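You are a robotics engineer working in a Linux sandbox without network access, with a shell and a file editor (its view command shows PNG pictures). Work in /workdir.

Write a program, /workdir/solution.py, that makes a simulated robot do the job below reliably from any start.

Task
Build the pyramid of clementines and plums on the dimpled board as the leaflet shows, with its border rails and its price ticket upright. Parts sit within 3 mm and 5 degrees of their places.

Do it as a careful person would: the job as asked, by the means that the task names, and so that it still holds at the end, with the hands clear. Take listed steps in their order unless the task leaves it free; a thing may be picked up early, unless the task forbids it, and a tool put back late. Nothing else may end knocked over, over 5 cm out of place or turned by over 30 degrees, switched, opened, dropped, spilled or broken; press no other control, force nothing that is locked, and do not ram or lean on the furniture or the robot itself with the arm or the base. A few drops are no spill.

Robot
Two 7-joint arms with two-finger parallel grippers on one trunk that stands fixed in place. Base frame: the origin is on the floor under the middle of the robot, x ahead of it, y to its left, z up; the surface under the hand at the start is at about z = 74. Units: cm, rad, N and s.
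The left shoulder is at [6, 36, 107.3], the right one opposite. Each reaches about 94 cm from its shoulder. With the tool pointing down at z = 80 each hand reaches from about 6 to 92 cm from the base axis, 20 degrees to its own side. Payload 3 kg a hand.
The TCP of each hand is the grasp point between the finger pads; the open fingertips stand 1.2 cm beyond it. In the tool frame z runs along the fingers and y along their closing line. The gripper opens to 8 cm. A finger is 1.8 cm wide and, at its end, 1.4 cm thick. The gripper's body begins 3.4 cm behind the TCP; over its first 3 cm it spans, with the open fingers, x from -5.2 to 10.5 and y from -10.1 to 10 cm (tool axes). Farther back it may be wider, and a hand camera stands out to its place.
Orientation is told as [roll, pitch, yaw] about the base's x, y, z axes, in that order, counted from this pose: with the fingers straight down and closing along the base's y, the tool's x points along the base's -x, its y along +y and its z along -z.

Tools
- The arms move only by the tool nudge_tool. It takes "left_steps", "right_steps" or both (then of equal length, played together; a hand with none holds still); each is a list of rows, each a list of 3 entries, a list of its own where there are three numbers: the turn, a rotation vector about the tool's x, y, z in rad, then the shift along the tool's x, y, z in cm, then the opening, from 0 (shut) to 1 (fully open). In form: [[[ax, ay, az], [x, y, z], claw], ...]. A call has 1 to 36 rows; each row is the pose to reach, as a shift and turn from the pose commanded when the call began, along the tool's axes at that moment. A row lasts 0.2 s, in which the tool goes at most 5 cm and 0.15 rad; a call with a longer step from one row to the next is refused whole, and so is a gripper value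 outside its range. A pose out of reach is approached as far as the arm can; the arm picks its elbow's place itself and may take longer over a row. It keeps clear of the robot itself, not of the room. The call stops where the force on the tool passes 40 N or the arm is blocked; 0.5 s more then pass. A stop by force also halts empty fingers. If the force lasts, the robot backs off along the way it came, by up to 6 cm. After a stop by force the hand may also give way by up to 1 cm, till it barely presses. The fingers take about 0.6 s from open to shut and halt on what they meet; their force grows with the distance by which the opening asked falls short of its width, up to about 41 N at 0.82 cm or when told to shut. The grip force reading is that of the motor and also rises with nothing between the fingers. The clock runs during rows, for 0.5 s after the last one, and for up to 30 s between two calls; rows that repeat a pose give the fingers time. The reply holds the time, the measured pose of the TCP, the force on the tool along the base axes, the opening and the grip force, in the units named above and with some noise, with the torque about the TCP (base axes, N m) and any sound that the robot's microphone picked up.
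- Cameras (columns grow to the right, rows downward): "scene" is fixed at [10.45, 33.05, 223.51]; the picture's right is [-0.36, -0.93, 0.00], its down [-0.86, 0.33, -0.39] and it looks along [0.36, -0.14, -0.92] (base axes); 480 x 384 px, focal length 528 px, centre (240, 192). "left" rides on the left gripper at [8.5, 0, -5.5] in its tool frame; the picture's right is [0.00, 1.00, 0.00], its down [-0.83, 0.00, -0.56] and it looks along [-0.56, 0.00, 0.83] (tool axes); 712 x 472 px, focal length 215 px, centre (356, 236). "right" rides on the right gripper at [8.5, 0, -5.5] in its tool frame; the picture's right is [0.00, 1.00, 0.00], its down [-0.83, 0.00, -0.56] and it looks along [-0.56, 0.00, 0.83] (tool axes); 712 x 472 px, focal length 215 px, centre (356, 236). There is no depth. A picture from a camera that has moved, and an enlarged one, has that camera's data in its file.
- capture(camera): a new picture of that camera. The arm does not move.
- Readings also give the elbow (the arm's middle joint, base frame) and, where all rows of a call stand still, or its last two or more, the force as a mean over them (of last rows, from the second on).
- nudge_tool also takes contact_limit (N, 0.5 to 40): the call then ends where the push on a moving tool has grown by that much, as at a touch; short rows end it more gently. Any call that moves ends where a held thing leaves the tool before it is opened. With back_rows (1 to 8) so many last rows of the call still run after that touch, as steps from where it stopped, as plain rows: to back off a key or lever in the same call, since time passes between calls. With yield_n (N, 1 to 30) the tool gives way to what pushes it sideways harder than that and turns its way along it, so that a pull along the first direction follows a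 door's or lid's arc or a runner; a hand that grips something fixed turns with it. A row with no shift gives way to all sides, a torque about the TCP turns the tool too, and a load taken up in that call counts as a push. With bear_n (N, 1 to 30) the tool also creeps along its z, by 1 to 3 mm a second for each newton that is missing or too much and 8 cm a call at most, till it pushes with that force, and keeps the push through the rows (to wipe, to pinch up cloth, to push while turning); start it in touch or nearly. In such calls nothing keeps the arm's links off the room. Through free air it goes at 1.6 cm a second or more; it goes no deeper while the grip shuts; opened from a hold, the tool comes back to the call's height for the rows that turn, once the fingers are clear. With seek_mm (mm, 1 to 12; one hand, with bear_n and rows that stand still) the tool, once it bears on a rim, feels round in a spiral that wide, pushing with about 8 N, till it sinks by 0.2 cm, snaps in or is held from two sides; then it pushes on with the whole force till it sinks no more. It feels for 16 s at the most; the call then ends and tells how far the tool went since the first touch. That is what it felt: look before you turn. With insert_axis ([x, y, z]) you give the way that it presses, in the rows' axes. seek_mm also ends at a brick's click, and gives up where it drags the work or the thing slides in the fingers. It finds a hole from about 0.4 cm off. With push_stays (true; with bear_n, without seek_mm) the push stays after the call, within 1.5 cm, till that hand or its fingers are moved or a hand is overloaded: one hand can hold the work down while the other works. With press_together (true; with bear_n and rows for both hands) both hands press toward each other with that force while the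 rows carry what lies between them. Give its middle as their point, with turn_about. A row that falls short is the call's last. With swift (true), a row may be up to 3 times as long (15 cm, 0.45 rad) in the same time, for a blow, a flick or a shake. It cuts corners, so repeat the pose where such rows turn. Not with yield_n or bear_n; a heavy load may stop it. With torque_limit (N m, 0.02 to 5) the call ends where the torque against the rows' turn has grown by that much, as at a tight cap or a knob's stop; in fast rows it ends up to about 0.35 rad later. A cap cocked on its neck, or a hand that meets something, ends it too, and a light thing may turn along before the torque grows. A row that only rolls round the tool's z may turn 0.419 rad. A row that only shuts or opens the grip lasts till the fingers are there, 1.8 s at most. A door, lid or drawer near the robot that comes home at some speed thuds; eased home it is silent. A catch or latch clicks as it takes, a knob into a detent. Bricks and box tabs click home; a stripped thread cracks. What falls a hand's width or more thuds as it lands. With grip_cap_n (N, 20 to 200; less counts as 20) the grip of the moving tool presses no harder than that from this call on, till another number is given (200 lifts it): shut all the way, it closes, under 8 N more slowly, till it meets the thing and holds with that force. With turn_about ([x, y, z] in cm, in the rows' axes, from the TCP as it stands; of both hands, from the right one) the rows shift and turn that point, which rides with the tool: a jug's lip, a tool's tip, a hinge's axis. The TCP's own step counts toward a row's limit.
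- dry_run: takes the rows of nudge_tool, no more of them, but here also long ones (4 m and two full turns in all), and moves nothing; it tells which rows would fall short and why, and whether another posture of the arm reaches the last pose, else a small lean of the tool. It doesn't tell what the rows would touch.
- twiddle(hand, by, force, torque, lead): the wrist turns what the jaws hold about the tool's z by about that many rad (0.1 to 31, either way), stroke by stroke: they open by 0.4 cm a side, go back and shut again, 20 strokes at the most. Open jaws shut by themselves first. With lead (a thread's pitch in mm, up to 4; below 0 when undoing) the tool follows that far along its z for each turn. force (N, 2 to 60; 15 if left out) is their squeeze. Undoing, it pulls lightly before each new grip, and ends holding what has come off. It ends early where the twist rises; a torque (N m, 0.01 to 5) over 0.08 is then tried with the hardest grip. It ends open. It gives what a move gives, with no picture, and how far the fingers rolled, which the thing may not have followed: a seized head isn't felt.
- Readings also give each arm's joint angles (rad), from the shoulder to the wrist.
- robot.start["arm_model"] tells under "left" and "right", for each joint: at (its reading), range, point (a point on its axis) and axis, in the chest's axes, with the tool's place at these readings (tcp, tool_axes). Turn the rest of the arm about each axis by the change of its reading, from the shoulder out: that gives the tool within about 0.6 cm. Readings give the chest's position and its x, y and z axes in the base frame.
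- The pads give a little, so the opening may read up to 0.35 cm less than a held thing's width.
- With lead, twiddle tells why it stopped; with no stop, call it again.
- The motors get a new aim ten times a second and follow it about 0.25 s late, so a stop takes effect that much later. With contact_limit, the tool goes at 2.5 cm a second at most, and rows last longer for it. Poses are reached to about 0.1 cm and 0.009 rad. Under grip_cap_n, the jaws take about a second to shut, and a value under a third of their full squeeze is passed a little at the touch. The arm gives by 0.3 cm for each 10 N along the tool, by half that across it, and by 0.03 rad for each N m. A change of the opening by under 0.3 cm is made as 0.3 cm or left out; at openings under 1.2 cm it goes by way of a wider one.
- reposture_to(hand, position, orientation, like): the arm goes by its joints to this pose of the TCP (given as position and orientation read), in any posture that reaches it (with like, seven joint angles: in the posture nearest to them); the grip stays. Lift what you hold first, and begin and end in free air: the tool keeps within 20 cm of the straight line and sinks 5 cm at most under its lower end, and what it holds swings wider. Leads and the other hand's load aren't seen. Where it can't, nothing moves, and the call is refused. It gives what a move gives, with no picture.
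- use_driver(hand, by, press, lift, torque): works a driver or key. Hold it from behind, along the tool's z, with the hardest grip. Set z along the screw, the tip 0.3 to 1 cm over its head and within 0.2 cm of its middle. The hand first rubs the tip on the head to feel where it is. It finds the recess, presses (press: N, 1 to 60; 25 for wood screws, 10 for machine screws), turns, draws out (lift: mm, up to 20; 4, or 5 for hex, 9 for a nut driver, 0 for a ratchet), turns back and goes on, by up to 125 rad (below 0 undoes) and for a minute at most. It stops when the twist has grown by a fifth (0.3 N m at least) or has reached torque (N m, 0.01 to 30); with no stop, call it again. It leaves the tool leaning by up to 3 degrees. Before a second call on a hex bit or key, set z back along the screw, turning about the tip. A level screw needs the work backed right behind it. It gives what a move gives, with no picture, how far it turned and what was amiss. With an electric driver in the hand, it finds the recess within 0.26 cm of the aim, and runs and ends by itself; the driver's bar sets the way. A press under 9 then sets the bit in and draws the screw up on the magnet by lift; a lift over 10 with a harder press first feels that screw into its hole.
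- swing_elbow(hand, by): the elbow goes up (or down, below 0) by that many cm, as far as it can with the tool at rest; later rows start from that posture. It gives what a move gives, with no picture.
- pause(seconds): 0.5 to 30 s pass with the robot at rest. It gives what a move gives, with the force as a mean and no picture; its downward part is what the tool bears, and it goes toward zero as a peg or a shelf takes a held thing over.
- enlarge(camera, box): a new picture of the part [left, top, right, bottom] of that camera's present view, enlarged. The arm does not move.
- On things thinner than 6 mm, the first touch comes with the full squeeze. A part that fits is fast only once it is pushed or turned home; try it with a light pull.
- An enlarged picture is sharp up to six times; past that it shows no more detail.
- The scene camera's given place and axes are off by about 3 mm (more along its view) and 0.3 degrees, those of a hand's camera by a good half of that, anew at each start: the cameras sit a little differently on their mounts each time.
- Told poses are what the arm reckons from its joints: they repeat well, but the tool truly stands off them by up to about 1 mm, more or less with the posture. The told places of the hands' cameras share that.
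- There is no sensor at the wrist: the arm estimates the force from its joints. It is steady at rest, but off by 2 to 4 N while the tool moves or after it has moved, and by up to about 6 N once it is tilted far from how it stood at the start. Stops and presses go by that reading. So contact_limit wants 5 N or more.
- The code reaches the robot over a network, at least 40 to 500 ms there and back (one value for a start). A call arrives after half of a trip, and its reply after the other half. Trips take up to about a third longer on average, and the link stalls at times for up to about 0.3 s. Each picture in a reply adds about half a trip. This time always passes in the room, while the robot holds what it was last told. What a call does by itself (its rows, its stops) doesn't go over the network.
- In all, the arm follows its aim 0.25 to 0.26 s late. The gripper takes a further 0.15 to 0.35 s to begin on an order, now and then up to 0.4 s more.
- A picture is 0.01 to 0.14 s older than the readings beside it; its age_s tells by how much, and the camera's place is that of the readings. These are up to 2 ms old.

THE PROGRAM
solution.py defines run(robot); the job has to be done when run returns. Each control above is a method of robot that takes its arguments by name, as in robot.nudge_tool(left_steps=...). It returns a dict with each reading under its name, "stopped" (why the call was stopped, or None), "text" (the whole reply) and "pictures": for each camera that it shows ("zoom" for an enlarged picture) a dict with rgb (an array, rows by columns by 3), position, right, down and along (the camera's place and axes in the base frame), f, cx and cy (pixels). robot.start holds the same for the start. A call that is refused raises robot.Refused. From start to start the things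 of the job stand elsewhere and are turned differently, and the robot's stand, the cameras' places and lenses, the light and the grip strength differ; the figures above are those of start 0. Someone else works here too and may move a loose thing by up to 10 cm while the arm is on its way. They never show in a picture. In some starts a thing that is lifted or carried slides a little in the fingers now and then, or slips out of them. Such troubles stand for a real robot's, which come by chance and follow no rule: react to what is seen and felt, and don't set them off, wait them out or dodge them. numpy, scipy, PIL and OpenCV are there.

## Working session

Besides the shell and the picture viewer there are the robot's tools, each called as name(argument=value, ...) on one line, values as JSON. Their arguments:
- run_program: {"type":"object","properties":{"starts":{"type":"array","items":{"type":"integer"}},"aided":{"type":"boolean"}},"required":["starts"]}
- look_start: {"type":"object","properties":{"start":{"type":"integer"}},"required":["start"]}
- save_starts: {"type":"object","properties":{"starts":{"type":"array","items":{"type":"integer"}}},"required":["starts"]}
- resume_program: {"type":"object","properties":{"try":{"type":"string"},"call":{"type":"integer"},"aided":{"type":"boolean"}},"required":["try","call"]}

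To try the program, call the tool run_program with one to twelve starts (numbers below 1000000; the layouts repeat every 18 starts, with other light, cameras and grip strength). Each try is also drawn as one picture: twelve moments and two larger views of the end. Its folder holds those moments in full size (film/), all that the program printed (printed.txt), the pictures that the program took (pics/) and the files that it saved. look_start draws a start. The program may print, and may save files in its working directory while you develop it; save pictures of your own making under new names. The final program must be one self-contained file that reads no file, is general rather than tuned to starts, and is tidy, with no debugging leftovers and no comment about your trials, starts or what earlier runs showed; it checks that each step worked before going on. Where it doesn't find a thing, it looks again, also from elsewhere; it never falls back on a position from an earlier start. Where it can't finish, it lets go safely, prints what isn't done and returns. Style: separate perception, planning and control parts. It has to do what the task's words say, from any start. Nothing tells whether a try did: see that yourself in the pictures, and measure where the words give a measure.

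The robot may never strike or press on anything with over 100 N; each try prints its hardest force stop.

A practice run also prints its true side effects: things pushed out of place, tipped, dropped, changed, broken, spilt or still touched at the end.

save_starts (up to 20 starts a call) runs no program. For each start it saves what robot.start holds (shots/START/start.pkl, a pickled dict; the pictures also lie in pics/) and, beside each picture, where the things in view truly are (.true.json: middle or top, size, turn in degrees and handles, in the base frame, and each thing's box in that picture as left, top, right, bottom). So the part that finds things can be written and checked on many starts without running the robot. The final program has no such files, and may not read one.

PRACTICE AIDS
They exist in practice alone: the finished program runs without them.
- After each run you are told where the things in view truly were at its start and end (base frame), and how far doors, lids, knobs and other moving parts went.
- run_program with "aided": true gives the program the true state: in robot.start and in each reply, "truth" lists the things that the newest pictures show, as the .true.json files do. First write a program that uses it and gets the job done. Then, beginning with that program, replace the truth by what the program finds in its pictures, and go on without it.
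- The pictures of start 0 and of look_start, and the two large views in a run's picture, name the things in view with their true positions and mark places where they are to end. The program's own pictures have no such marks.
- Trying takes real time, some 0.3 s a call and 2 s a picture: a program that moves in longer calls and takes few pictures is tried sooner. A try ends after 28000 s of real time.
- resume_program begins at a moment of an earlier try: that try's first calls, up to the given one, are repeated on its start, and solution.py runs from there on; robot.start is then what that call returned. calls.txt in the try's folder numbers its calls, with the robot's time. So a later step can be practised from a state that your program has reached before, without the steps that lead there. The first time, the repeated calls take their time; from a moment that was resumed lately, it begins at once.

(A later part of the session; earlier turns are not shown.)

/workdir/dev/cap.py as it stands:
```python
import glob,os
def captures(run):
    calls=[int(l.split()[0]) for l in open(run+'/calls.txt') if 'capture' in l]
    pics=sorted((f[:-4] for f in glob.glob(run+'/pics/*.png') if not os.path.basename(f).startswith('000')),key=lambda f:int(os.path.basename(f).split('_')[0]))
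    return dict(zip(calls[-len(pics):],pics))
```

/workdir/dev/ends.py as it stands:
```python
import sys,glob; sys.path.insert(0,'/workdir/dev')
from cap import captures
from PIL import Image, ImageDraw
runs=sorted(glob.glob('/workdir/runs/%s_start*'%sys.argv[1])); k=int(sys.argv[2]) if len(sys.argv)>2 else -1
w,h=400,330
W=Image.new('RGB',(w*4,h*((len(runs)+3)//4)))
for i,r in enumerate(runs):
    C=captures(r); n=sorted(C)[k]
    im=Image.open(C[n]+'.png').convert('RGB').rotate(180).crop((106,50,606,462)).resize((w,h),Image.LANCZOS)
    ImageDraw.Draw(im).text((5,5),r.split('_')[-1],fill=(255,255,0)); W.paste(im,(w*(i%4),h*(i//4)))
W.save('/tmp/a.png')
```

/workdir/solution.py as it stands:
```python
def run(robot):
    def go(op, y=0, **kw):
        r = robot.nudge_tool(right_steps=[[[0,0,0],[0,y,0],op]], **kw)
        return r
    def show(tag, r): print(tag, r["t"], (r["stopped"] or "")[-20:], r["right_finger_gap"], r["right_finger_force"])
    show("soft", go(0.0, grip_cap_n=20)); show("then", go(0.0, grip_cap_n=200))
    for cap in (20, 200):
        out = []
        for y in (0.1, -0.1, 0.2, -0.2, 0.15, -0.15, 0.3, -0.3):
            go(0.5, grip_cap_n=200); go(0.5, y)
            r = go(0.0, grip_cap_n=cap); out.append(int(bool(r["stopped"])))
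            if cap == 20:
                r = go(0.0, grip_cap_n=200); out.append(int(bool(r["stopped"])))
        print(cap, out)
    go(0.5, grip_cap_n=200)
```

resume_program(try="070_start360", call=29)

```text
start 360: the program ran to its end; ended at 173 s after 59 calls; force stops 1, the hardest at 40 N; side effects: none; picture: runs/077_start360/film.png
truly, at the start (base frame, cm): dimpled display board middle [62.3, 8.2, 76.7], turned -93.0 degrees; green border rail middle [51.6, -25.6, 75.4], turned -84.0 degrees; green border rail middle [57.9, -22.1, 75.4], turned -88.0 degrees; white border rail middle [62.2, -21.4, 75.4], turned -89.0 degrees; white border rail middle [66.4, -21.7, 75.4], turned -90.0 degrees; clementine middle [57.0, 46.2, 77.1], turned -161.0 degrees; clementine middle [57.0, 39.4, 77.1], turned -160.0 degrees; clementine middle [48.3, 40.0, 76.4], turned 46.0 degrees; clementine middle [48.5, 27.6, 76.4], turned -134.0 degrees; clementine middle [63.8, 46.2, 77.1], turned -71.0 degrees; clementine middle [48.9, 48.0, 76.4], turned 1.0 degrees; clementine middle [63.7, 32.6, 77.1], turned 57.0 degrees; clementine middle [63.8, 25.8, 77.1], turned -74.0 degrees; clementine middle [71.9, 56.8, 76.4], turned -7.0 degrees; clementine middle [89.5, 33.1, 76.4], turned 53.0 degrees; plum middle [85.9, -21.3, 76.4], turned -134.0 degrees
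truly, at the end (base frame, cm): dimpled display board middle [62.3, 8.2, 76.7], turned -93.0 degrees; green border rail middle [51.6, -25.5, 75.4], turned -83.0 degrees; green border rail middle [57.9, -22.1, 75.4], turned -88.0 degrees; white border rail middle [62.2, -21.4, 75.4], turned -89.0 degrees; white border rail middle [66.4, -21.7, 75.4], turned -90.0 degrees; clementine middle [57.0, 46.2, 77.1], turned -161.0 degrees; clementine middle [57.0, 39.4, 77.1], turned -160.0 degrees; clementine middle [48.3, 40.0, 76.4], turned 46.0 degrees; clementine middle [48.5, 27.6, 76.4], turned -134.0 degrees; clementine middle [63.8, 46.2, 77.1], turned -71.0 degrees; clementine middle [48.9, 48.0, 76.4], turned 1.0 degrees; clementine middle [63.7, 32.6, 77.1], turned 57.0 degrees; clementine middle [63.8, 25.8, 77.1], turned -74.0 degrees; clementine middle [71.9, 56.8, 76.4], turned -7.0 degrees; clementine middle [89.5, 33.1, 76.4], turned 53.0 degrees; plum middle [85.9, -21.3, 76.4], turned -134.0 degrees
soft 89.8  1.95 20.3
then 91.4  1.92 42.5
20 [0, 0, 0, 0, 0, 0, 1, 0, 0, 0, 0, 0, 0, 0, 0, 0]
200 [0, 0, 0, 0, 0, 0, 0, 0]
```

```bash
cd /workdir && python3 dev/final.py && cmp solution.py bak/final_075.py && echo same
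```

```text
unused: ['run']
unused local probes {'step'}
2326 lines; over 130: []
same
```

run_program(starts=[412,413,414,415,416,417,5118,5119,7031,90210,31337,654321])

```text
start 412: the program ran to its end; ended at 833 s after 369 calls; force stops 0; side effects: none; picture: runs/078_start412/film.png
truly, at the start (base frame, cm): dimpled display board middle [59.5, 1.0, 76.7], turned -90.0 degrees; green border rail middle [57.2, -28.9, 75.4], turned -98.0 degrees; green border rail middle [51.9, -32.6, 75.4], turned -89.0 degrees; white border rail middle [43.5, -3.0, 75.4], turned -92.0 degrees; white border rail middle [62.6, -28.7, 75.4], turned -91.0 degrees; clementine middle [56.4, 52.3, 76.4], turned 8.0 degrees; clementine middle [46.3, 35.2, 76.4], turned 24.0 degrees; clementine middle [52.0, 27.6, 77.1], turned 95.0 degrees; clementine middle [52.0, 20.8, 77.1], turned 13.0 degrees; clementine middle [58.8, 41.2, 77.1], turned -71.0 degrees; clementine middle [42.6, 17.8, 76.4], turned -40.0 degrees; clementine middle [82.3, 37.9, 76.4], turned -8.0 degrees; clementine middle [82.5, 30.8, 76.4], turned -94.0 degrees; clementine middle [46.6, 50.2, 76.4], turned -21.0 degrees; clementine middle [70.3, 53.3, 76.4], turned 0.0 degrees; plum middle [74.9, -47.6, 76.4], turned 87.0 degrees
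truly, at the end (base frame, cm): dimpled display board middle [55.4, 1.0, 76.7], turned -90.0 degrees; green border rail middle [47.3, 0.9, 77.6], turned -90.0 degrees; green border rail middle [66.1, 1.0, 77.6], turned 90.0 degrees; white border rail middle [56.6, 10.3, 77.6], turned -179.0 degrees; white border rail middle [56.7, -8.4, 77.6], turned -180.0 degrees; clementine middle [56.6, 1.0, 78.3], turned 9.0 degrees; clementine middle [56.8, -4.8, 78.3], turned 97.0 degrees; clementine middle [56.7, 6.6, 78.3], turned -108.0 degrees; clementine middle [51.0, 6.6, 78.3], turned -13.0 degrees; clementine middle [51.0, 0.9, 78.3], turned -38.0 degrees; clementine middle [56.6, 1.0, 84.3], turned -7.0 degrees; clementine middle [62.3, -4.6, 78.3], turned -82.0 degrees; clementine middle [51.1, -4.6, 78.3], turned -19.0 degrees; clementine middle [62.2, 6.7, 78.3], turned -14.0 degrees; plum middle [59.4, -1.8, 81.4], turned 41.0 degrees; plum middle [53.8, 3.8, 81.3], turned -5.0 degrees
The pyramid is built.

start 413: the program ran to its end; ended at 804 s after 368 calls; force stops 0; side effects: none; picture: runs/078_start413/film.png
truly, at the start (base frame, cm): dimpled display board middle [39.1, 0.8, 76.7], turned -178.0 degrees; green border rail middle [29.5, -30.9, 75.4], turned -88.0 degrees; green border rail middle [36.5, -28.5, 75.4], turned -88.0 degrees; white border rail middle [41.8, -34.6, 75.4], turned 94.0 degrees; white border rail middle [47.9, -32.4, 75.4], turned -91.0 degrees; clementine middle [38.0, 39.7, 77.1], turned -159.0 degrees; clementine middle [38.3, 32.9, 77.1], turned -158.0 degrees; clementine middle [33.8, 53.6, 76.4], turned 19.0 degrees; clementine middle [27.6, 24.1, 76.4], turned 57.0 degrees; clementine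 middle [44.8, 39.9, 77.1], turned -69.0 degrees; clementine middle [47.8, 47.5, 76.4], turned 0.0 degrees; clementine middle [28.5, 35.0, 76.4], turned -118.0 degrees; clementine middle [66.5, 28.7, 76.4], turned 92.0 degrees; clementine middle [66.3, 44.2, 76.4], turned -115.0 degrees; clementine middle [51.9, 33.4, 77.1], turned -88.0 degrees; plum middle [55.1, -20.9, 77.1], turned 143.0 degrees
truly, at the end (base frame, cm): dimpled display board middle [39.2, 0.8, 76.7], turned -178.0 degrees; green border rail middle [38.8, 8.9, 77.6], turned -177.0 degrees; green border rail middle [39.7, -9.9, 77.6], turned 2.0 degrees; white border rail middle [29.9, -0.9, 77.6], turned -88.0 degrees; white border rail middle [48.6, -0.1, 77.6], turned -88.0 degrees; clementine middle [33.9, -6.4, 78.3], turned 120.0 degrees; clementine middle [39.0, 5.0, 78.3], turned 177.0 degrees; clementine middle [45.0, -5.9, 78.3], turned 26.0 degrees; clementine middle [33.5, -0.8, 78.3], turned 82.0 degrees; clementine middle [44.9, -0.3, 78.3], turned -37.0 degrees; clementine middle [39.2, -0.5, 78.3], turned 32.0 degrees; clementine middle [33.3, 4.8, 78.4], turned 121.0 degrees; clementine middle [39.3, -0.5, 84.3], turned 74.0 degrees; clementine middle [44.7, 5.4, 78.3], turned -146.0 degrees; clementine middle [39.4, -6.0, 78.3], turned -85.0 degrees; plum middle [36.2, 2.1, 81.3], turned 144.0 degrees
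The pyramid is built.

start 414: the program ran to its end; ended at 834 s after 392 calls; force stops 0; side effects: none; picture: runs/078_start414/film.png
truly, at the start (base frame, cm): dimpled display board middle [62.3, 8.2, 76.7], turned -93.0 degrees; green border rail middle [51.6, -25.6, 75.4], turned -84.0 degrees; green border rail middle [57.9, -22.1, 75.4], turned -88.0 degrees; white border rail middle [62.2, -21.4, 75.4], turned -89.0 degrees; white border rail middle [66.4, -21.7, 75.4], turned -90.0 degrees; clementine middle [57.0, 46.2, 77.1], turned -161.0 degrees; clementine middle [57.0, 39.4, 77.1], turned -160.0 degrees; clementine middle [48.3, 40.0, 76.4], turned 46.0 degrees; clementine middle [48.5, 27.6, 76.4], turned -134.0 degrees; clementine middle [63.8, 46.2, 77.1], turned -71.0 degrees; clementine middle [48.9, 48.0, 76.4], turned 1.0 degrees; clementine middle [63.7, 32.6, 77.1], turned 57.0 degrees; clementine middle [63.8, 25.8, 77.1], turned -74.0 degrees; clementine middle [71.9, 56.8, 76.4], turned -7.0 degrees; clementine middle [89.5, 33.1, 76.4], turned 53.0 degrees; plum middle [85.9, -21.3, 76.4], turned -134.0 degrees
truly, at the end (base frame, cm): dimpled display board middle [60.0, 8.2, 76.7], turned -92.0 degrees; green border rail middle [51.9, 8.6, 77.6], turned -92.0 degrees; green border rail middle [70.7, 7.7, 77.6], turned -92.0 degrees; white border rail middle [60.9, -1.2, 77.6], turned -2.0 degrees; white border rail middle [61.7, 17.5, 77.6], turned -2.0 degrees; clementine middle [55.9, 14.0, 78.3], turned -164.0 degrees; clementine middle [67.0, 8.0, 78.3], turned -101.0 degrees; clementine middle [55.4, 2.8, 78.4], turned -38.0 degrees; clementine middle [61.1, 2.4, 78.3], turned 163.0 degrees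; clementine middle [61.3, 8.2, 78.3], turned -71.0 degrees; clementine middle [66.8, 2.4, 78.3], turned -1.0 degrees; clementine middle [61.5, 13.8, 78.3], turned 52.0 degrees; clementine middle [55.7, 8.3, 78.3], turned -46.0 degrees; clementine middle [61.3, 8.2, 84.2], turned 29.0 degrees; plum middle [64.3, 10.9, 81.3], turned -137.0 degrees; plum middle [58.4, 5.4, 81.3], turned 38.0 degrees
The pyramid is built.

start 415: the program ran to its end; ended at 769 s after 372 calls; force stops 0; side effects: none; picture: runs/078_start415/film.png
truly, at the start (base frame, cm): dimpled display board middle [60.8, 14.2, 76.7], turned 1.0 degrees; green border rail middle [52.0, -18.1, 75.4], turned -96.0 degrees; green border rail middle [57.6, -11.7, 75.4], turned -95.0 degrees; white border rail middle [62.8, -13.7, 75.4], turned -94.0 degrees; white border rail middle [67.9, -12.7, 75.4], turned -92.0 degrees; clementine middle [56.5, 69.4, 76.4], turned 101.0 degrees; clementine middle [49.1, 57.7, 76.4], turned -118.0 degrees; clementine middle [58.4, 40.9, 77.1], turned 96.0 degrees; clementine middle [58.5, 34.1, 77.1], turned 14.0 degrees; clementine middle [64.8, 54.7, 77.1], turned -70.0 degrees; clementine middle [64.9, 47.9, 77.1], turned 50.0 degrees; clementine middle [65.1, 41.1, 77.1], turned 58.0 degrees; clementine middle [86.2, 59.1, 76.4], turned -96.0 degrees; clementine middle [64.0, 66.8, 76.4], turned 171.0 degrees; clementine middle [48.5, 34.4, 76.4], turned -6.0 degrees; plum middle [76.3, -8.0, 77.1], turned 143.0 degrees
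truly, at the end (base frame, cm): dimpled display board middle [60.8, 14.2, 76.7], turned 1.0 degrees; green border rail middle [61.0, 6.1, 77.6], turned -179.0 degrees; green border rail middle [60.6, 24.9, 77.6], turned -179.0 degrees; white border rail middle [51.4, 15.3, 77.6], turned -89.0 degrees; white border rail middle [70.2, 15.6, 77.6], turned -89.0 degrees; clementine middle [66.6, 10.0, 78.4], turned 71.0 degrees; clementine middle [60.8, 15.5, 78.3], turned -118.0 degrees; clementine middle [60.9, 9.9, 78.3], turned 66.0 degrees; clementine middle [55.2, 15.4, 78.3], turned 45.0 degrees; clementine middle [55.3, 9.8, 78.3], turned -69.0 degrees; clementine middle [55.0, 21.0, 78.3], turned 50.0 degrees; clementine middle [66.4, 15.6, 78.3], turned 121.0 degrees; clementine middle [60.9, 15.5, 84.3], turned -112.0 degrees; clementine middle [66.3, 21.2, 78.3], turned 173.0 degrees; clementine middle [60.7, 21.1, 78.3], turned -64.0 degrees; plum middle [57.9, 18.3, 81.3], turned 122.0 degrees
The pyramid is built.

start 416: the program ran to its end; ended at 898 s after 363 calls; force stops 0; side effects: none; picture: runs/078_start416/film.png
truly, at the start (base frame, cm): dimpled display board middle [53.3, 8.1, 76.7], turned -92.0 degrees; green border rail middle [38.8, -16.0, 75.4], turned -89.0 degrees; green border rail middle [47.6, -37.1, 75.4], turned -172.0 degrees; white border rail middle [43.1, -15.7, 75.4], turned -94.0 degrees; white border rail middle [50.7, -22.0, 75.4], turned -97.0 degrees; clementine middle [39.5, 53.1, 76.4], turned 146.0 degrees; clementine middle [79.4, 48.2, 76.4], turned 79.0 degrees; clementine middle [48.9, 36.4, 77.1], turned 96.0 degrees; clementine middle [40.0, 28.2, 76.4], turned -37.0 degrees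; clementine middle [55.3, 50.1, 77.1], turned -69.0 degrees; clementine middle [55.8, 64.3, 76.4], turned 164.0 degrees; clementine middle [55.5, 36.5, 77.1], turned 58.0 degrees; clementine middle [55.7, 29.7, 77.1], turned -73.0 degrees; clementine middle [74.1, 60.8, 76.4], turned -90.0 degrees; clementine middle [62.2, 43.5, 77.1], turned -89.0 degrees; plum middle [65.3, -9.8, 77.1], turned 145.0 degrees
truly, at the end (base frame, cm): dimpled display board middle [50.0, 8.2, 76.7], turned -92.0 degrees; green border rail middle [60.7, 7.9, 77.6], turned -92.0 degrees; green border rail middle [41.9, 8.5, 77.6], turned -92.0 degrees; white border rail middle [51.0, -1.2, 77.6], turned 178.0 degrees; white border rail middle [51.6, 17.6, 77.6], turned 178.0 degrees; clementine middle [51.3, 8.2, 78.3], turned 143.0 degrees; clementine middle [51.3, 8.2, 84.2], turned 96.0 degrees; clementine middle [51.5, 13.8, 78.3], turned 65.0 degrees; clementine middle [45.7, 8.4, 78.3], turned -41.0 degrees; clementine middle [45.9, 14.1, 78.3], turned -78.0 degrees; clementine middle [57.2, 13.6, 78.3], turned 146.0 degrees; clementine middle [57.0, 7.9, 78.3], turned 117.0 degrees; clementine middle [51.2, 2.6, 78.3], turned -104.0 degrees; clementine middle [56.8, 2.3, 78.3], turned -91.0 degrees; clementine middle [45.6, 2.8, 78.3], turned -119.0 degrees; plum middle [48.5, 5.5, 81.3], turned 145.0 degrees
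The pyramid is built.

start 417: the program ran to its end; ended at 787 s after 362 calls; force stops 0; side effects: none; picture: runs/078_start417/film.png
truly, at the start (base frame, cm): dimpled display board middle [62.0, 5.3, 76.7], turned 87.0 degrees; green border rail middle [52.1, -20.8, 75.4], turned -96.0 degrees; green border rail middle [57.6, -20.6, 75.4], turned -91.0 degrees; white border rail middle [61.7, -22.4, 75.4], turned -90.0 degrees; white border rail middle [67.0, -21.1, 75.4], turned -92.0 degrees; clementine middle [57.0, 46.2, 77.1], turned -161.0 degrees; clementine middle [47.9, 27.7, 76.4], turned -81.0 degrees; clementine middle [57.0, 32.6, 77.1], turned 95.0 degrees; clementine middle [57.0, 25.8, 77.1], turned 13.0 degrees; clementine middle [61.6, 57.1, 76.4], turned 157.0 degrees; clementine middle [51.0, 56.2, 76.4], turned 89.0 degrees; clementine middle [63.7, 32.6, 77.1], turned 57.0 degrees; clementine middle [86.9, 41.2, 76.4], turned 160.0 degrees; clementine middle [48.7, 45.8, 76.4], turned 0.0 degrees; clementine middle [70.6, 39.4, 77.1], turned -90.0 degrees; plum middle [85.3, -38.0, 76.4], turned -163.0 degrees
truly, at the end (base frame, cm): dimpled display board middle [60.1, 5.3, 76.7], turned 87.0 degrees; green border rail middle [49.4, 5.8, 77.6], turned -93.0 degrees; green border rail middle [68.2, 4.9, 77.6], turned -93.0 degrees; white border rail middle [58.3, -4.0, 77.6], turned -3.0 degrees; white border rail middle [59.3, 14.8, 77.6], turned -3.0 degrees; clementine middle [58.9, 5.4, 78.3], turned -164.0 degrees; clementine middle [58.5, -0.3, 78.3], turned -145.0 degrees; clementine middle [59.1, 11.1, 78.3], turned 62.0 degrees; clementine middle [53.2, 5.7, 78.3], turned 39.0 degrees;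 clementine middle [64.7, 10.7, 78.3], turned 159.0 degrees; clementine middle [58.8, 5.3, 84.3], turned 88.0 degrees; clementine middle [64.4, 5.1, 78.3], turned 114.0 degrees; clementine middle [64.1, -0.5, 78.3], turned -144.0 degrees; clementine middle [53.4, 11.3, 78.3], turned -2.0 degrees; clementine middle [52.9, 0.1, 78.3], turned -122.0 degrees; plum middle [61.5, 2.4, 81.3], turned -167.0 degrees
The pyramid is built.

start 5118: the program ran to its end; ended at 1029 s after 418 calls; force stops 0; side effects: none; picture: runs/078_start5118/film.png
truly, at the start (base frame, cm): dimpled display board middle [52.1, 9.5, 76.7], turned -75.0 degrees; green border rail middle [42.9, -20.6, 75.4], turned -87.0 degrees; green border rail middle [47.0, -18.0, 75.4], turned -90.0 degrees; white border rail middle [51.8, -19.8, 75.4], turned -91.0 degrees; white border rail middle [56.4, -21.8, 75.4], turned -86.0 degrees; clementine middle [55.9, 62.1, 76.4], turned 50.0 degrees; clementine middle [38.9, 36.5, 76.4], turned 111.0 degrees; clementine middle [47.0, 37.6, 77.1], turned 95.0 degrees; clementine middle [47.0, 30.8, 77.1], turned 13.0 degrees; clementine middle [53.7, 51.2, 77.1], turned -71.0 degrees; clementine middle [38.7, 44.6, 76.4], turned 39.0 degrees; clementine middle [53.7, 37.6, 77.1], turned 57.0 degrees; clementine middle [53.8, 30.8, 77.1], turned -74.0 degrees; clementine middle [76.1, 49.8, 76.4], turned -172.0 degrees; clementine middle [76.2, 38.6, 76.4], turned -165.0 degrees; plum middle [65.3, -9.8, 77.1], turned 145.0 degrees
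truly, at the end (base frame, cm): dimpled display board middle [50.6, 9.4, 76.7], turned -74.0 degrees; green border rail middle [60.8, 12.4, 77.6], turned -74.0 degrees; green border rail middle [42.7, 7.3, 77.6], turned -74.0 degrees; white border rail middle [54.4, 0.8, 77.6], turned -164.0 degrees; white border rail middle [49.2, 18.8, 77.6], turned -164.0 degrees; clementine middle [58.7, 5.9, 78.3], turned 70.0 degrees; clementine middle [44.9, 13.6, 78.3], turned 25.0 degrees; clementine middle [57.1, 11.3, 78.3], turned 155.0 degrees; clementine middle [46.4, 8.2, 78.3], turned 55.0 degrees; clementine middle [51.8, 9.9, 78.3], turned -70.0 degrees; clementine middle [47.9, 2.8, 78.3], turned 36.0 degrees; clementine middle [53.3, 4.3, 78.3], turned 42.0 degrees; clementine middle [50.3, 15.1, 78.3], turned -178.0 degrees; clementine middle [55.7, 16.8, 78.3], turned 168.0 degrees; clementine middle [51.7, 9.8, 84.3], turned -179.0 degrees; plum middle [48.3, 11.7, 81.3], turned 162.0 degrees
The pyramid is built.

start 5119: the program ran to its end; ended at 780 s after 369 calls; force stops 0; side effects: none; picture: runs/078_start5119/film.png
truly, at the start (base frame, cm): dimpled display board middle [47.0, -2.5, 76.7], turned -95.0 degrees; green border rail middle [36.4, -30.3, 75.4], turned -91.0 degrees; green border rail middle [41.8, -28.9, 75.4], turned -82.0 degrees; white border rail middle [47.7, -31.1, 75.4], turned -87.0 degrees; white border rail middle [53.1, -29.2, 75.4], turned -84.0 degrees; clementine middle [34.1, 19.1, 76.4], turned 123.0 degrees; clementine middle [42.0, 34.4, 77.1], turned -160.0 degrees; clementine middle [32.3, 36.7, 76.4], turned 117.0 degrees; clementine middle [42.0, 20.8, 77.1], turned 13.0 degrees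; clementine middle [74.0, 30.8, 76.4], turned -20.0 degrees; clementine middle [53.6, 51.0, 76.4], turned -107.0 degrees; clementine middle [34.5, 44.7, 76.4], turned 48.0 degrees; clementine middle [48.8, 20.8, 77.1], turned -74.0 degrees; clementine middle [41.8, 50.2, 76.4], turned -157.0 degrees; clementine middle [73.1, 43.7, 76.4], turned 46.0 degrees; plum middle [60.3, -19.9, 77.1], turned 145.0 degrees
truly, at the end (base frame, cm): dimpled display board middle [45.0, -2.6, 76.7], turned -95.0 degrees; green border rail middle [55.6, -3.6, 77.6], turned -95.0 degrees; green border rail middle [36.9, -1.9, 77.6], turned -95.0 degrees; white border rail middle [47.0, 6.7, 77.6], turned -5.0 degrees; white border rail middle [45.5, -12.1, 77.6], turned -5.0 degrees; clementine middle [40.7, -2.2, 78.3], turned 120.0 degrees; clementine middle [51.9, -3.2, 78.3], turned -105.0 degrees; clementine middle [40.3, -7.9, 78.3], turned 21.0 degrees; clementine middle [46.7, 3.0, 78.3], turned 5.0 degrees; clementine middle [46.3, -2.6, 84.2], turned -47.0 degrees; clementine middle [52.5, 2.4, 78.3], turned -113.0 degrees; clementine middle [41.1, 3.4, 78.3], turned 101.0 degrees; clementine middle [45.9, -8.3, 78.3], turned -155.0 degrees; clementine middle [46.3, -2.7, 78.3], turned -163.0 degrees; clementine middle [51.4, -8.7, 78.3], turned 74.0 degrees; plum middle [43.2, -5.3, 81.2], turned 140.0 degrees
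The pyramid is built.

start 7031: the program ran to its end; ended at 791 s after 372 calls; force stops 0; side effects: none; picture: runs/078_start7031/film.png
truly, at the start (base frame, cm): dimpled display board middle [54.4, 2.1, 76.7], turned -93.0 degrees; green border rail middle [39.9, -25.3, 75.4], turned 91.0 degrees; green border rail middle [46.1, -24.5, 75.4], turned -103.0 degrees; white border rail middle [53.3, -27.7, 75.4], turned -87.0 degrees; white border rail middle [57.4, -28.0, 75.4], turned -90.0 degrees; clementine middle [37.4, 20.3, 76.4], turned 36.0 degrees; clementine middle [68.1, 53.0, 76.4], turned -173.0 degrees; clementine middle [38.9, 34.4, 76.4], turned -118.0 degrees; clementine middle [39.2, 42.3, 76.4], turned -88.0 degrees; clementine middle [54.9, 40.2, 77.1], turned -69.0 degrees; clementine middle [55.6, 52.8, 76.4], turned 179.0 degrees; clementine middle [55.1, 26.6, 77.1], turned 58.0 degrees; clementine middle [55.3, 19.8, 77.1], turned -72.0 degrees; clementine middle [77.0, 31.0, 76.4], turned -168.0 degrees; clementine middle [61.8, 33.6, 77.1], turned -88.0 degrees; plum middle [65.0, -22.6, 77.1], turned 142.0 degrees
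truly, at the end (base frame, cm): dimpled display board middle [50.3, 2.1, 76.7], turned -93.0 degrees; green border rail middle [61.0, 1.7, 77.6], turned 88.0 degrees; green border rail middle [42.2, 2.5, 77.6], turned -93.0 degrees; white border rail middle [52.0, 11.4, 77.6], turned -3.0 degrees; white border rail middle [51.1, -7.3, 77.6], turned -3.0 degrees; clementine middle [51.3, -3.5, 78.3], turned -25.0 degrees; clementine middle [51.6, 2.1, 84.3], turned 125.0 degrees; clementine middle [45.8, -3.3, 78.3], turned -121.0 degrees; clementine middle [56.9, -3.8, 78.3], turned -90.0 degrees; clementine middle [46.2, 8.0, 78.3], turned -73.0 degrees; clementine middle [57.5, 7.4, 78.3], turned 168.0 degrees; clementine middle [51.9, 7.7, 78.3], turned 53.0 degrees; clementine middle [46.1, 2.3, 78.3], turned -45.0 degrees; clementine middle [51.6, 2.0, 78.3], turned -147.0 degrees; clementine middle [57.3, 1.8, 78.3], turned -32.0 degrees; plum middle [48.7, -0.6, 81.4], turned 139.0 degrees
The pyramid is built.

start 90210: the program ran to its end; ended at 858 s after 369 calls; force stops 0; side effects: none; picture: runs/078_start90210/film.png
truly, at the start (base frame, cm): dimpled display board middle [51.6, 10.5, 76.7], turned -92.0 degrees; green border rail middle [39.0, -14.9, 75.4], turned -100.0 degrees; green border rail middle [47.0, -16.2, 75.4], turned -91.0 degrees; white border rail middle [52.0, -17.0, 75.4], turned -86.0 degrees; white border rail middle [57.8, -37.9, 75.4], turned -96.0 degrees; clementine middle [62.1, 63.2, 76.4], turned -109.0 degrees; clementine middle [43.1, 57.1, 76.4], turned -80.0 degrees; clementine middle [77.1, 46.8, 76.4], turned -151.0 degrees; clementine middle [40.7, 32.6, 76.4], turned -83.0 degrees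; clementine middle [51.6, 61.7, 76.4], turned -68.0 degrees; clementine middle [39.4, 42.2, 76.4], turned 101.0 degrees; clementine middle [54.3, 36.9, 77.1], turned 56.0 degrees; clementine middle [54.3, 30.1, 77.1], turned -74.0 degrees; clementine middle [77.5, 57.1, 76.4], turned -159.0 degrees; clementine middle [61.1, 43.7, 77.1], turned -90.0 degrees; plum middle [58.7, -12.2, 76.4], turned 11.0 degrees
truly, at the end (base frame, cm): dimpled display board middle [50.1, 10.5, 76.7], turned -92.0 degrees; green border rail middle [41.9, 10.8, 77.6], turned -92.0 degrees; green border rail middle [60.7, 10.1, 77.6], turned -92.0 degrees; white border rail middle [51.0, 1.1, 77.6], turned -2.0 degrees; white border rail middle [51.7, 19.9, 77.6], turned 178.0 degrees; clementine middle [51.4, 10.5, 84.3], turned -173.0 degrees; clementine middle [45.9, 16.4, 78.3], turned -83.0 degrees; clementine middle [51.4, 10.4, 78.3], turned 176.0 degrees; clementine middle [51.1, 4.8, 78.3], turned -144.0 degrees; clementine middle [57.1, 15.9, 78.3], turned -71.0 degrees; clementine middle [45.6, 5.1, 78.3], turned 72.0 degrees; clementine middle [51.6, 16.1, 78.3], turned 53.0 degrees; clementine middle [45.8, 10.7, 78.3], turned -45.0 degrees; clementine middle [56.8, 4.7, 78.4], turned -114.0 degrees; clementine middle [57.0, 10.2, 78.3], turned -33.0 degrees; plum middle [48.4, 7.8, 81.4], turned 12.0 degrees
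The pyramid is built.

start 31337: the program ran to its end; ended at 812 s after 372 calls; force stops 0; side effects: none; picture: runs/078_start31337/film.png
truly, at the start (base frame, cm): dimpled display board middle [39.1, 0.8, 76.7], turned -178.0 degrees; green border rail middle [29.5, -30.9, 75.4], turned -88.0 degrees; green border rail middle [36.5, -28.5, 75.4], turned -88.0 degrees; white border rail middle [41.8, -34.6, 75.4], turned 94.0 degrees; white border rail middle [47.9, -32.4, 75.4], turned -91.0 degrees; clementine middle [38.0, 39.7, 77.1], turned -159.0 degrees; clementine middle [38.3, 32.9, 77.1], turned -158.0 degrees; clementine middle [33.8, 53.6, 76.4], turned 19.0 degrees; clementine middle [27.6, 24.1, 76.4], turned 57.0 degrees; clementine middle [44.8, 39.9, 77.1], turned -69.0 degrees; clementine middle [47.8, 47.5, 76.4], turned 0.0 degrees; clementine middle [28.5, 35.0, 76.4], turned -118.0 degrees; clementine middle [66.5, 28.7, 76.4], turned 92.0 degrees; clementine middle [66.3, 44.2, 76.4], turned -115.0 degrees; clementine middle [51.9, 33.4, 77.1], turned -88.0 degrees; plum middle [55.1, -20.9, 77.1], turned 143.0 degrees
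truly, at the end (base frame, cm): dimpled display board middle [39.1, 0.7, 76.7], turned -178.0 degrees; green border rail middle [38.8, 8.8, 77.6], turned -178.0 degrees; green border rail middle [39.6, -9.9, 77.6], turned 2.0 degrees; white border rail middle [29.8, -1.0, 77.6], turned -88.0 degrees; white border rail middle [48.5, -0.3, 77.6], turned -88.0 degrees; clementine middle [33.3, 4.8, 78.3], turned 90.0 degrees; clementine middle [39.0, 5.1, 78.4], turned 174.0 degrees; clementine middle [44.6, 5.3, 78.4], turned 6.0 degrees; clementine middle [33.5, -0.8, 78.3], turned 82.0 degrees; clementine middle [44.8, -0.4, 78.3], turned -38.0 degrees; clementine middle [33.8, -6.4, 78.3], turned -6.0 degrees; clementine middle [39.1, -0.5, 84.3], turned -105.0 degrees; clementine middle [45.0, -6.0, 78.3], turned 26.0 degrees; clementine middle [39.2, -0.6, 78.3], turned -129.0 degrees; clementine middle [39.4, -6.1, 78.3], turned -84.0 degrees; plum middle [36.2, 2.1, 81.2], turned 143.0 degrees
The pyramid is built.

start 654321: the program ran to its end; ended at 828 s after 377 calls; force stops 0; side effects: none; picture: runs/078_start654321/film.png
truly, at the start (base frame, cm): dimpled display board middle [62.0, 5.3, 76.7], turned 87.0 degrees; green border rail middle [52.1, -20.8, 75.4], turned -96.0 degrees; green border rail middle [57.6, -20.6, 75.4], turned -91.0 degrees; white border rail middle [61.7, -22.4, 75.4], turned -90.0 degrees; white border rail middle [67.0, -21.1, 75.4], turned -92.0 degrees; clementine middle [57.0, 46.2, 77.1], turned -161.0 degrees; clementine middle [47.9, 27.7, 76.4], turned -81.0 degrees; clementine middle [57.0, 32.6, 77.1], turned 95.0 degrees; clementine middle [57.0, 25.8, 77.1], turned 13.0 degrees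; clementine middle [61.6, 57.1, 76.4], turned 157.0 degrees; clementine middle [51.0, 56.2, 76.4], turned 89.0 degrees; clementine middle [63.7, 32.6, 77.1], turned 57.0 degrees; clementine middle [86.9, 41.2, 76.4], turned 160.0 degrees; clementine middle [48.7, 45.8, 76.4], turned 0.0 degrees; clementine middle [70.6, 39.4, 77.1], turned -90.0 degrees; plum middle [85.3, -38.0, 76.4], turned -163.0 degrees
truly, at the end (base frame, cm): dimpled display board middle [60.1, 5.3, 76.7], turned 87.0 degrees; green border rail middle [49.4, 5.9, 77.6], turned -93.0 degrees; green border rail middle [68.1, 4.9, 77.6], turned 87.0 degrees; white border rail middle [58.3, -4.0, 77.6], turned -3.0 degrees; white border rail middle [59.3, 14.8, 77.6], turned -3.0 degrees; clementine middle [58.9, 5.4, 78.3], turned -164.0 degrees; clementine middle [58.5, -0.2, 78.3], turned -141.0 degrees; clementine middle [59.1, 11.1, 78.3], turned 62.0 degrees; clementine middle [53.2, 5.7, 78.3], turned 38.0 degrees; clementine middle [64.7, 10.7, 78.3], turned 156.0 degrees; clementine middle [58.8, 5.5, 84.3], turned 86.0 degrees; clementine middle [64.4, 5.1, 78.3], turned 112.0 degrees; clementine middle [64.1, -0.7, 78.4], turned -172.0 degrees; clementine middle [53.5, 11.3, 78.3], turned 88.0 degrees; clementine middle [53.0, 0.1, 78.3], turned -122.0 degrees; plum middle [61.5, 2.3, 81.3], turned 150.0 degrees
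The pyramid is built.
```

```bash
cd /workdir && cmp solution.py bak/final_075.py && echo same && wc -l solution.py && python3 dev/ends.py 078 && python3 dev/measure.py 078 412,55.4,1.0,-90 413,39.2,0.8,-178 414,60.0,8.2,-92 415,60.8,14.2,1 416,50.0,8.2,-92 417,60.1,5.3,87 5118,50.6,9.4,-74 5119,45.0,-2.6,-95 7031,50.3,2.1,-93 90210,50.1,10.5,-92 31337,39.1,0.7,-178 654321,60.1,5.3,87
```

```text
same
2325 solution.py
412 ticket middle off [-0.13  0.05  0.2 ] = 2.4 mm, turn [ 0.7 -0.9  0.8] deg, support 0.73 pauses []
413 ticket middle off [-0.09 -0.03 -0.02] = 1.0 mm, turn [-1.  -0.4  0.2] deg, support 0.90 pauses []
414 ticket middle off [-0.09 -0.11  0.19] = 2.4 mm, turn [ 2.9 -0.1  0.1] deg, support 0.92 pauses []
415 ticket middle off [ 0.04 -0.04  0.01] = 0.6 mm, turn [-0.6 -0.  -0.1] deg, support 0.89 pauses []
416 ticket middle off [-0.02  0.03 -0.02] = 0.4 mm, turn [ 0.7 -0.5  0.4] deg, support 0.79 pauses []
417 ticket middle off [-0.01 -0.02 -0.01] = 0.2 mm, turn [-1.2 -0.1 -0.1] deg, support 0.92 pauses []
5118 ticket middle off [ 0.09 -0.02  0.06] = 1.1 mm, turn [-0.   0.2  0.3] deg, support 0.85 pauses ['77', '78', '93', '124', '134']
5119 ticket middle off [-0.12 -0.02  0.13] = 1.8 mm, turn [ 0.3 -1.1 -0.2] deg, support 0.78 pauses []
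7031 ticket middle off [ 0.07 -0.03 -0.05] = 0.9 mm, turn [ 0.8 -0.2  0.2] deg, support 0.74 pauses []
90210 ticket middle off [-0.1   0.    0.23] = 2.5 mm, turn [ 0.9 -1.  -0.1] deg, support 0.78 pauses []
31337 ticket middle off [-0.06 -0.02  0.01] = 0.7 mm, turn [-0.4  0.4 -0.2] deg, support 0.74 pauses ['349', '355']
654321 ticket middle off [-0.06 -0.04 -0.05] = 0.9 mm, turn [ 0.2  0.3 -0. ] deg, support 0.90 pauses []
```

```bash
cd /workdir && grep -nE "open\(|pickle|truth|np\.load|imread|imwrite|savez|start [0-9]|TODO|debug" solution.py | head; ls; cat dev/measure.py | head -80
```

```text
1764:    def open(self, gap, cap=FULL_GRIP):
1775:            self.open(thing.width - FRUIT_PINCH, GENTLE_GRIP)
1777:            self.open(thing.width - EDGE_PINCH if thing.flat else 0.0)
1854:            arm.open(FULL_GAP)
1950:        arm.open(move.gap)
1973:        arm.open(move.gap)
2028:            taker.open(move.gap)
2033:            giver.open(plank.width + 2.0)
2043:        arm.open(min(move.gap, arm.gap + 2.0))
2095:        arm.open(gap)
bak
dev
pics
runs
shots
solution.py
src
start0
view
exec(open('/workdir/dev/load.py').read())
import sys,re; sys.path.insert(0,'/workdir/dev')
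from cap import captures
def note(*a): pass
def measure(run,bx,by,yaw):
    C=captures(run); ns=sorted(C)[-3:]
    B=Pose.level(bx,by,TABLE_Z,np.radians(yaw))@Pose((0,1.3,0))
    views=[]
    for n in ns:
        cam=Camera(); v=pic(C[n],cam,8.0 if n!=ns[0] else 2.2)
        px=v.image.reshape(-1,3)
        board=Thing('board',B); parts=[Thing(p.kind,B@p.pose) for p in PLACES]
        tab=Thing('table',Pose((bx+8,by,TABLE_Z)))
        try: set_balance(v,tab)
        except Exception: pass
        s=fit(board,[v],parts+[board],(0.5,0.5,0.3,0.01,0.01,0.03),riders=[p for p in parts if p.kind!='ticket'])
        v.told=B@board.pose.inv()@v.told
        views.append(v)
    parts=[Thing(p.kind,B@p.pose) for p in PLACES]; board=Thing('board',B); best=[]
    for lean in (0,-.05,.05,-.1,.1):
        t=Thing('ticket',B@PLACES[-1].pose@Pose(axes=turn(X*lean)))
        s=fit(t,views,parts[:-1]+[board],(0.2,0.1,0.2,0.1,0.03,0.03))
        best.append((s[0]*np.sqrt(colour_share(t,views,parts[:-1]+[board])),s[0],t))
    _,s,t=max(best,key=lambda b:b[0]); off=(B@PLACES[-1].pose).inv()@t.pose
    mid=off.out(Z*2.5)-Z*2.5
    return 'ticket middle off %s = %.1f mm, turn %s deg, support %.2f'%(mid,10*norm(mid),np.degrees(rotation_vector(off.R)).round(1),s)
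for a in sys.argv[2:]:
    st,bx,by,yaw=a.split(','); run='/workdir/runs/%s_start%s'%(sys.argv[1],st)
    L=open(run+'/calls.txt').read().split('\n')
    print(st,measure(run,float(bx),float(by),float(yaw)),'pauses',[l.split()[0] for l in L if 'pause' in l],flush=True)
```

View /tmp/a.png

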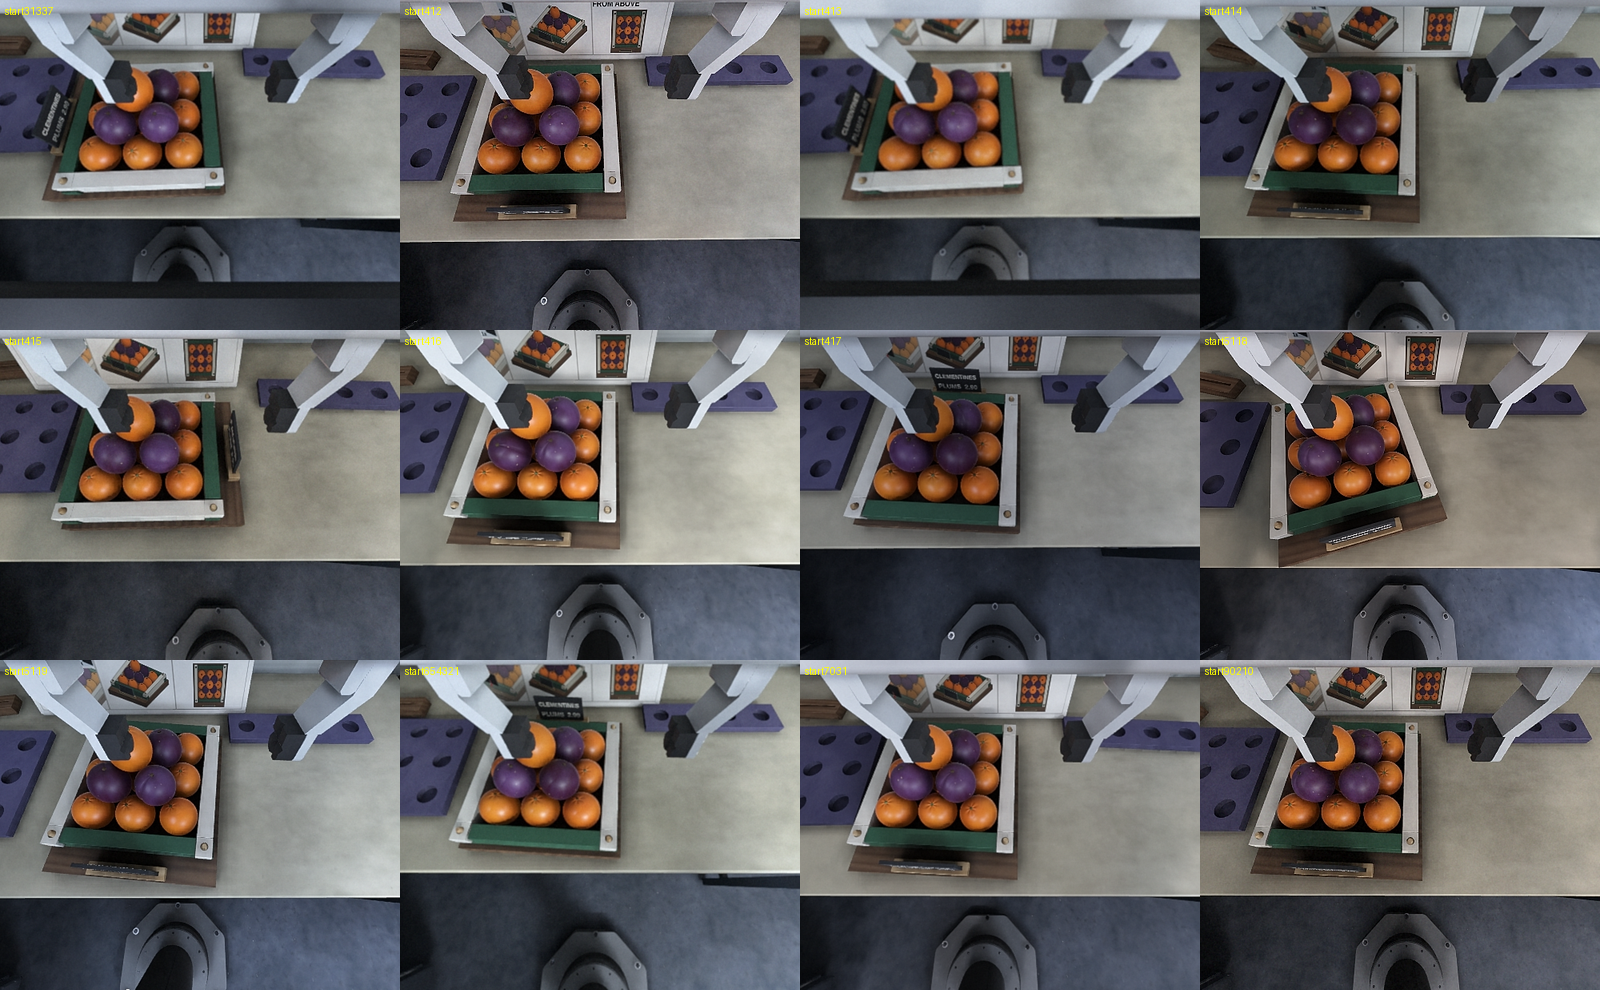

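```bash
cd /workdir && for d in runs/075_* runs/078_*; do echo "== $d: $(grep -c pause $d/calls.txt) pauses, $(wc -l < $d/calls.txt) calls; $(tr '\n' '|' < $d/printed.txt | cut -c1-200)"; done; sed -n 72,96p runs/078_start5118/calls.txt | cut -c1-220; echo ...; sed -n 120,137p runs/078_start5118/calls.txt | cut -c1-220; echo; sed -n 344,360p runs/078_start31337/calls.txt | cut -c1-220; grep -n "pause" solution.py
```

```text
== runs/075_start400: 1 pauses, 375 calls; The pyramid is built.|
== runs/075_start401: 2 pauses, 402 calls; The pyramid is built.|
== runs/075_start402: 2 pauses, 377 calls; The pyramid is built.|
== runs/075_start403: 0 pauses, 369 calls; The pyramid is built.|
== runs/075_start404: 0 pauses, 355 calls; The pyramid is built.|
== runs/075_start405: 0 pauses, 379 calls; The pyramid is built.|
== runs/075_start406: 0 pauses, 351 calls; The pyramid is built.|
== runs/075_start407: 0 pauses, 370 calls; The pyramid is built.|
== runs/075_start408: 1 pauses, 367 calls; The pyramid is built.|
== runs/075_start409: 0 pauses, 358 calls; The pyramid is built.|
== runs/075_start410: 6 pauses, 405 calls; The pyramid is built.|
== runs/075_start411: 0 pauses, 372 calls; The pyramid is built.|
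== runs/078_start31337: 2 pauses, 372 calls; The pyramid is built.|
== runs/078_start412: 0 pauses, 369 calls; The pyramid is built.|
== runs/078_start413: 0 pauses, 368 calls; The pyramid is built.|
== runs/078_start414: 0 pauses, 392 calls; The pyramid is built.|
== runs/078_start415: 0 pauses, 372 calls; The pyramid is built.|
== runs/078_start416: 0 pauses, 363 calls; The pyramid is built.|
== runs/078_start417: 0 pauses, 362 calls; The pyramid is built.|
== runs/078_start5118: 5 pauses, 418 calls; The pyramid is built.|
== runs/078_start5119: 0 pauses, 369 calls; The pyramid is built.|
== runs/078_start654321: 0 pauses, 377 calls; The pyramid is built.|
== runs/078_start7031: 0 pauses, 372 calls; The pyramid is built.|
== runs/078_start90210: 0 pauses, 369 calls; The pyramid is built.|
72 184.1 s capture
73 188.4 s nudge_tool
74 189.9 s nudge_tool
75 191.5 s nudge_tool
76 193.5 s nudge_tool
77 195.8 s pause
78 198.6 s pause
79 203.5 s nudge_tool
80 205.1 s nudge_tool
81 205.4 s capture
82 223.1 s nudge_tool
83 223.4 s capture
84 232.5 s nudge_tool
85 232.8 s capture
86 251.8 s nudge_tool
87 252.2 s capture
88 261.3 s nudge_tool
89 261.6 s capture
90 269.5 s nudge_tool
91 274.3 s nudge_tool
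92 276.1 s nudge_tool
93 278.5 s pause
94 282.1 s nudge_tool
95 283.8 s nudge_tool
96 286.2 s nudge_tool
...
120 349.1 s nudge_tool
121 349.4 s capture
122 350.9 s nudge_tool
123 356.0 s nudge_tool
124 358.3 s pause
125 360.0 s nudge_tool
126 361.2 s nudge_tool
127 361.5 s capture
128 363.1 s nudge_tool
129 363.5 s capture
130 364.9 s nudge_tool
131 365.3 s capture
132 366.7 s nudge_tool
133 371.1 s nudge_tool
134 373.4 s pause
135 374.9 s nudge_tool
136 376.2 s nudge_tool
137 376.6 s capture

344 755.4 s nudge_tool
345 760.0 s nudge_tool
346 760.1 s capture
347 761.5 s nudge_tool
348 763.8 s nudge_tool
349 765.9 s pause
350 766.9 s nudge_tool
351 767.9 s nudge_tool
352 768.0 s capture
353 769.2 s nudge_tool
354 773.1 s nudge_tool
355 775.2 s pause
356 775.3 s capture
357 776.7 s nudge_tool
358 777.5 s nudge_tool
359 778.7 s nudge_tool
360 780.7 s nudge_tool
1724:        self.read(self.robot.pause(seconds=seconds))
```

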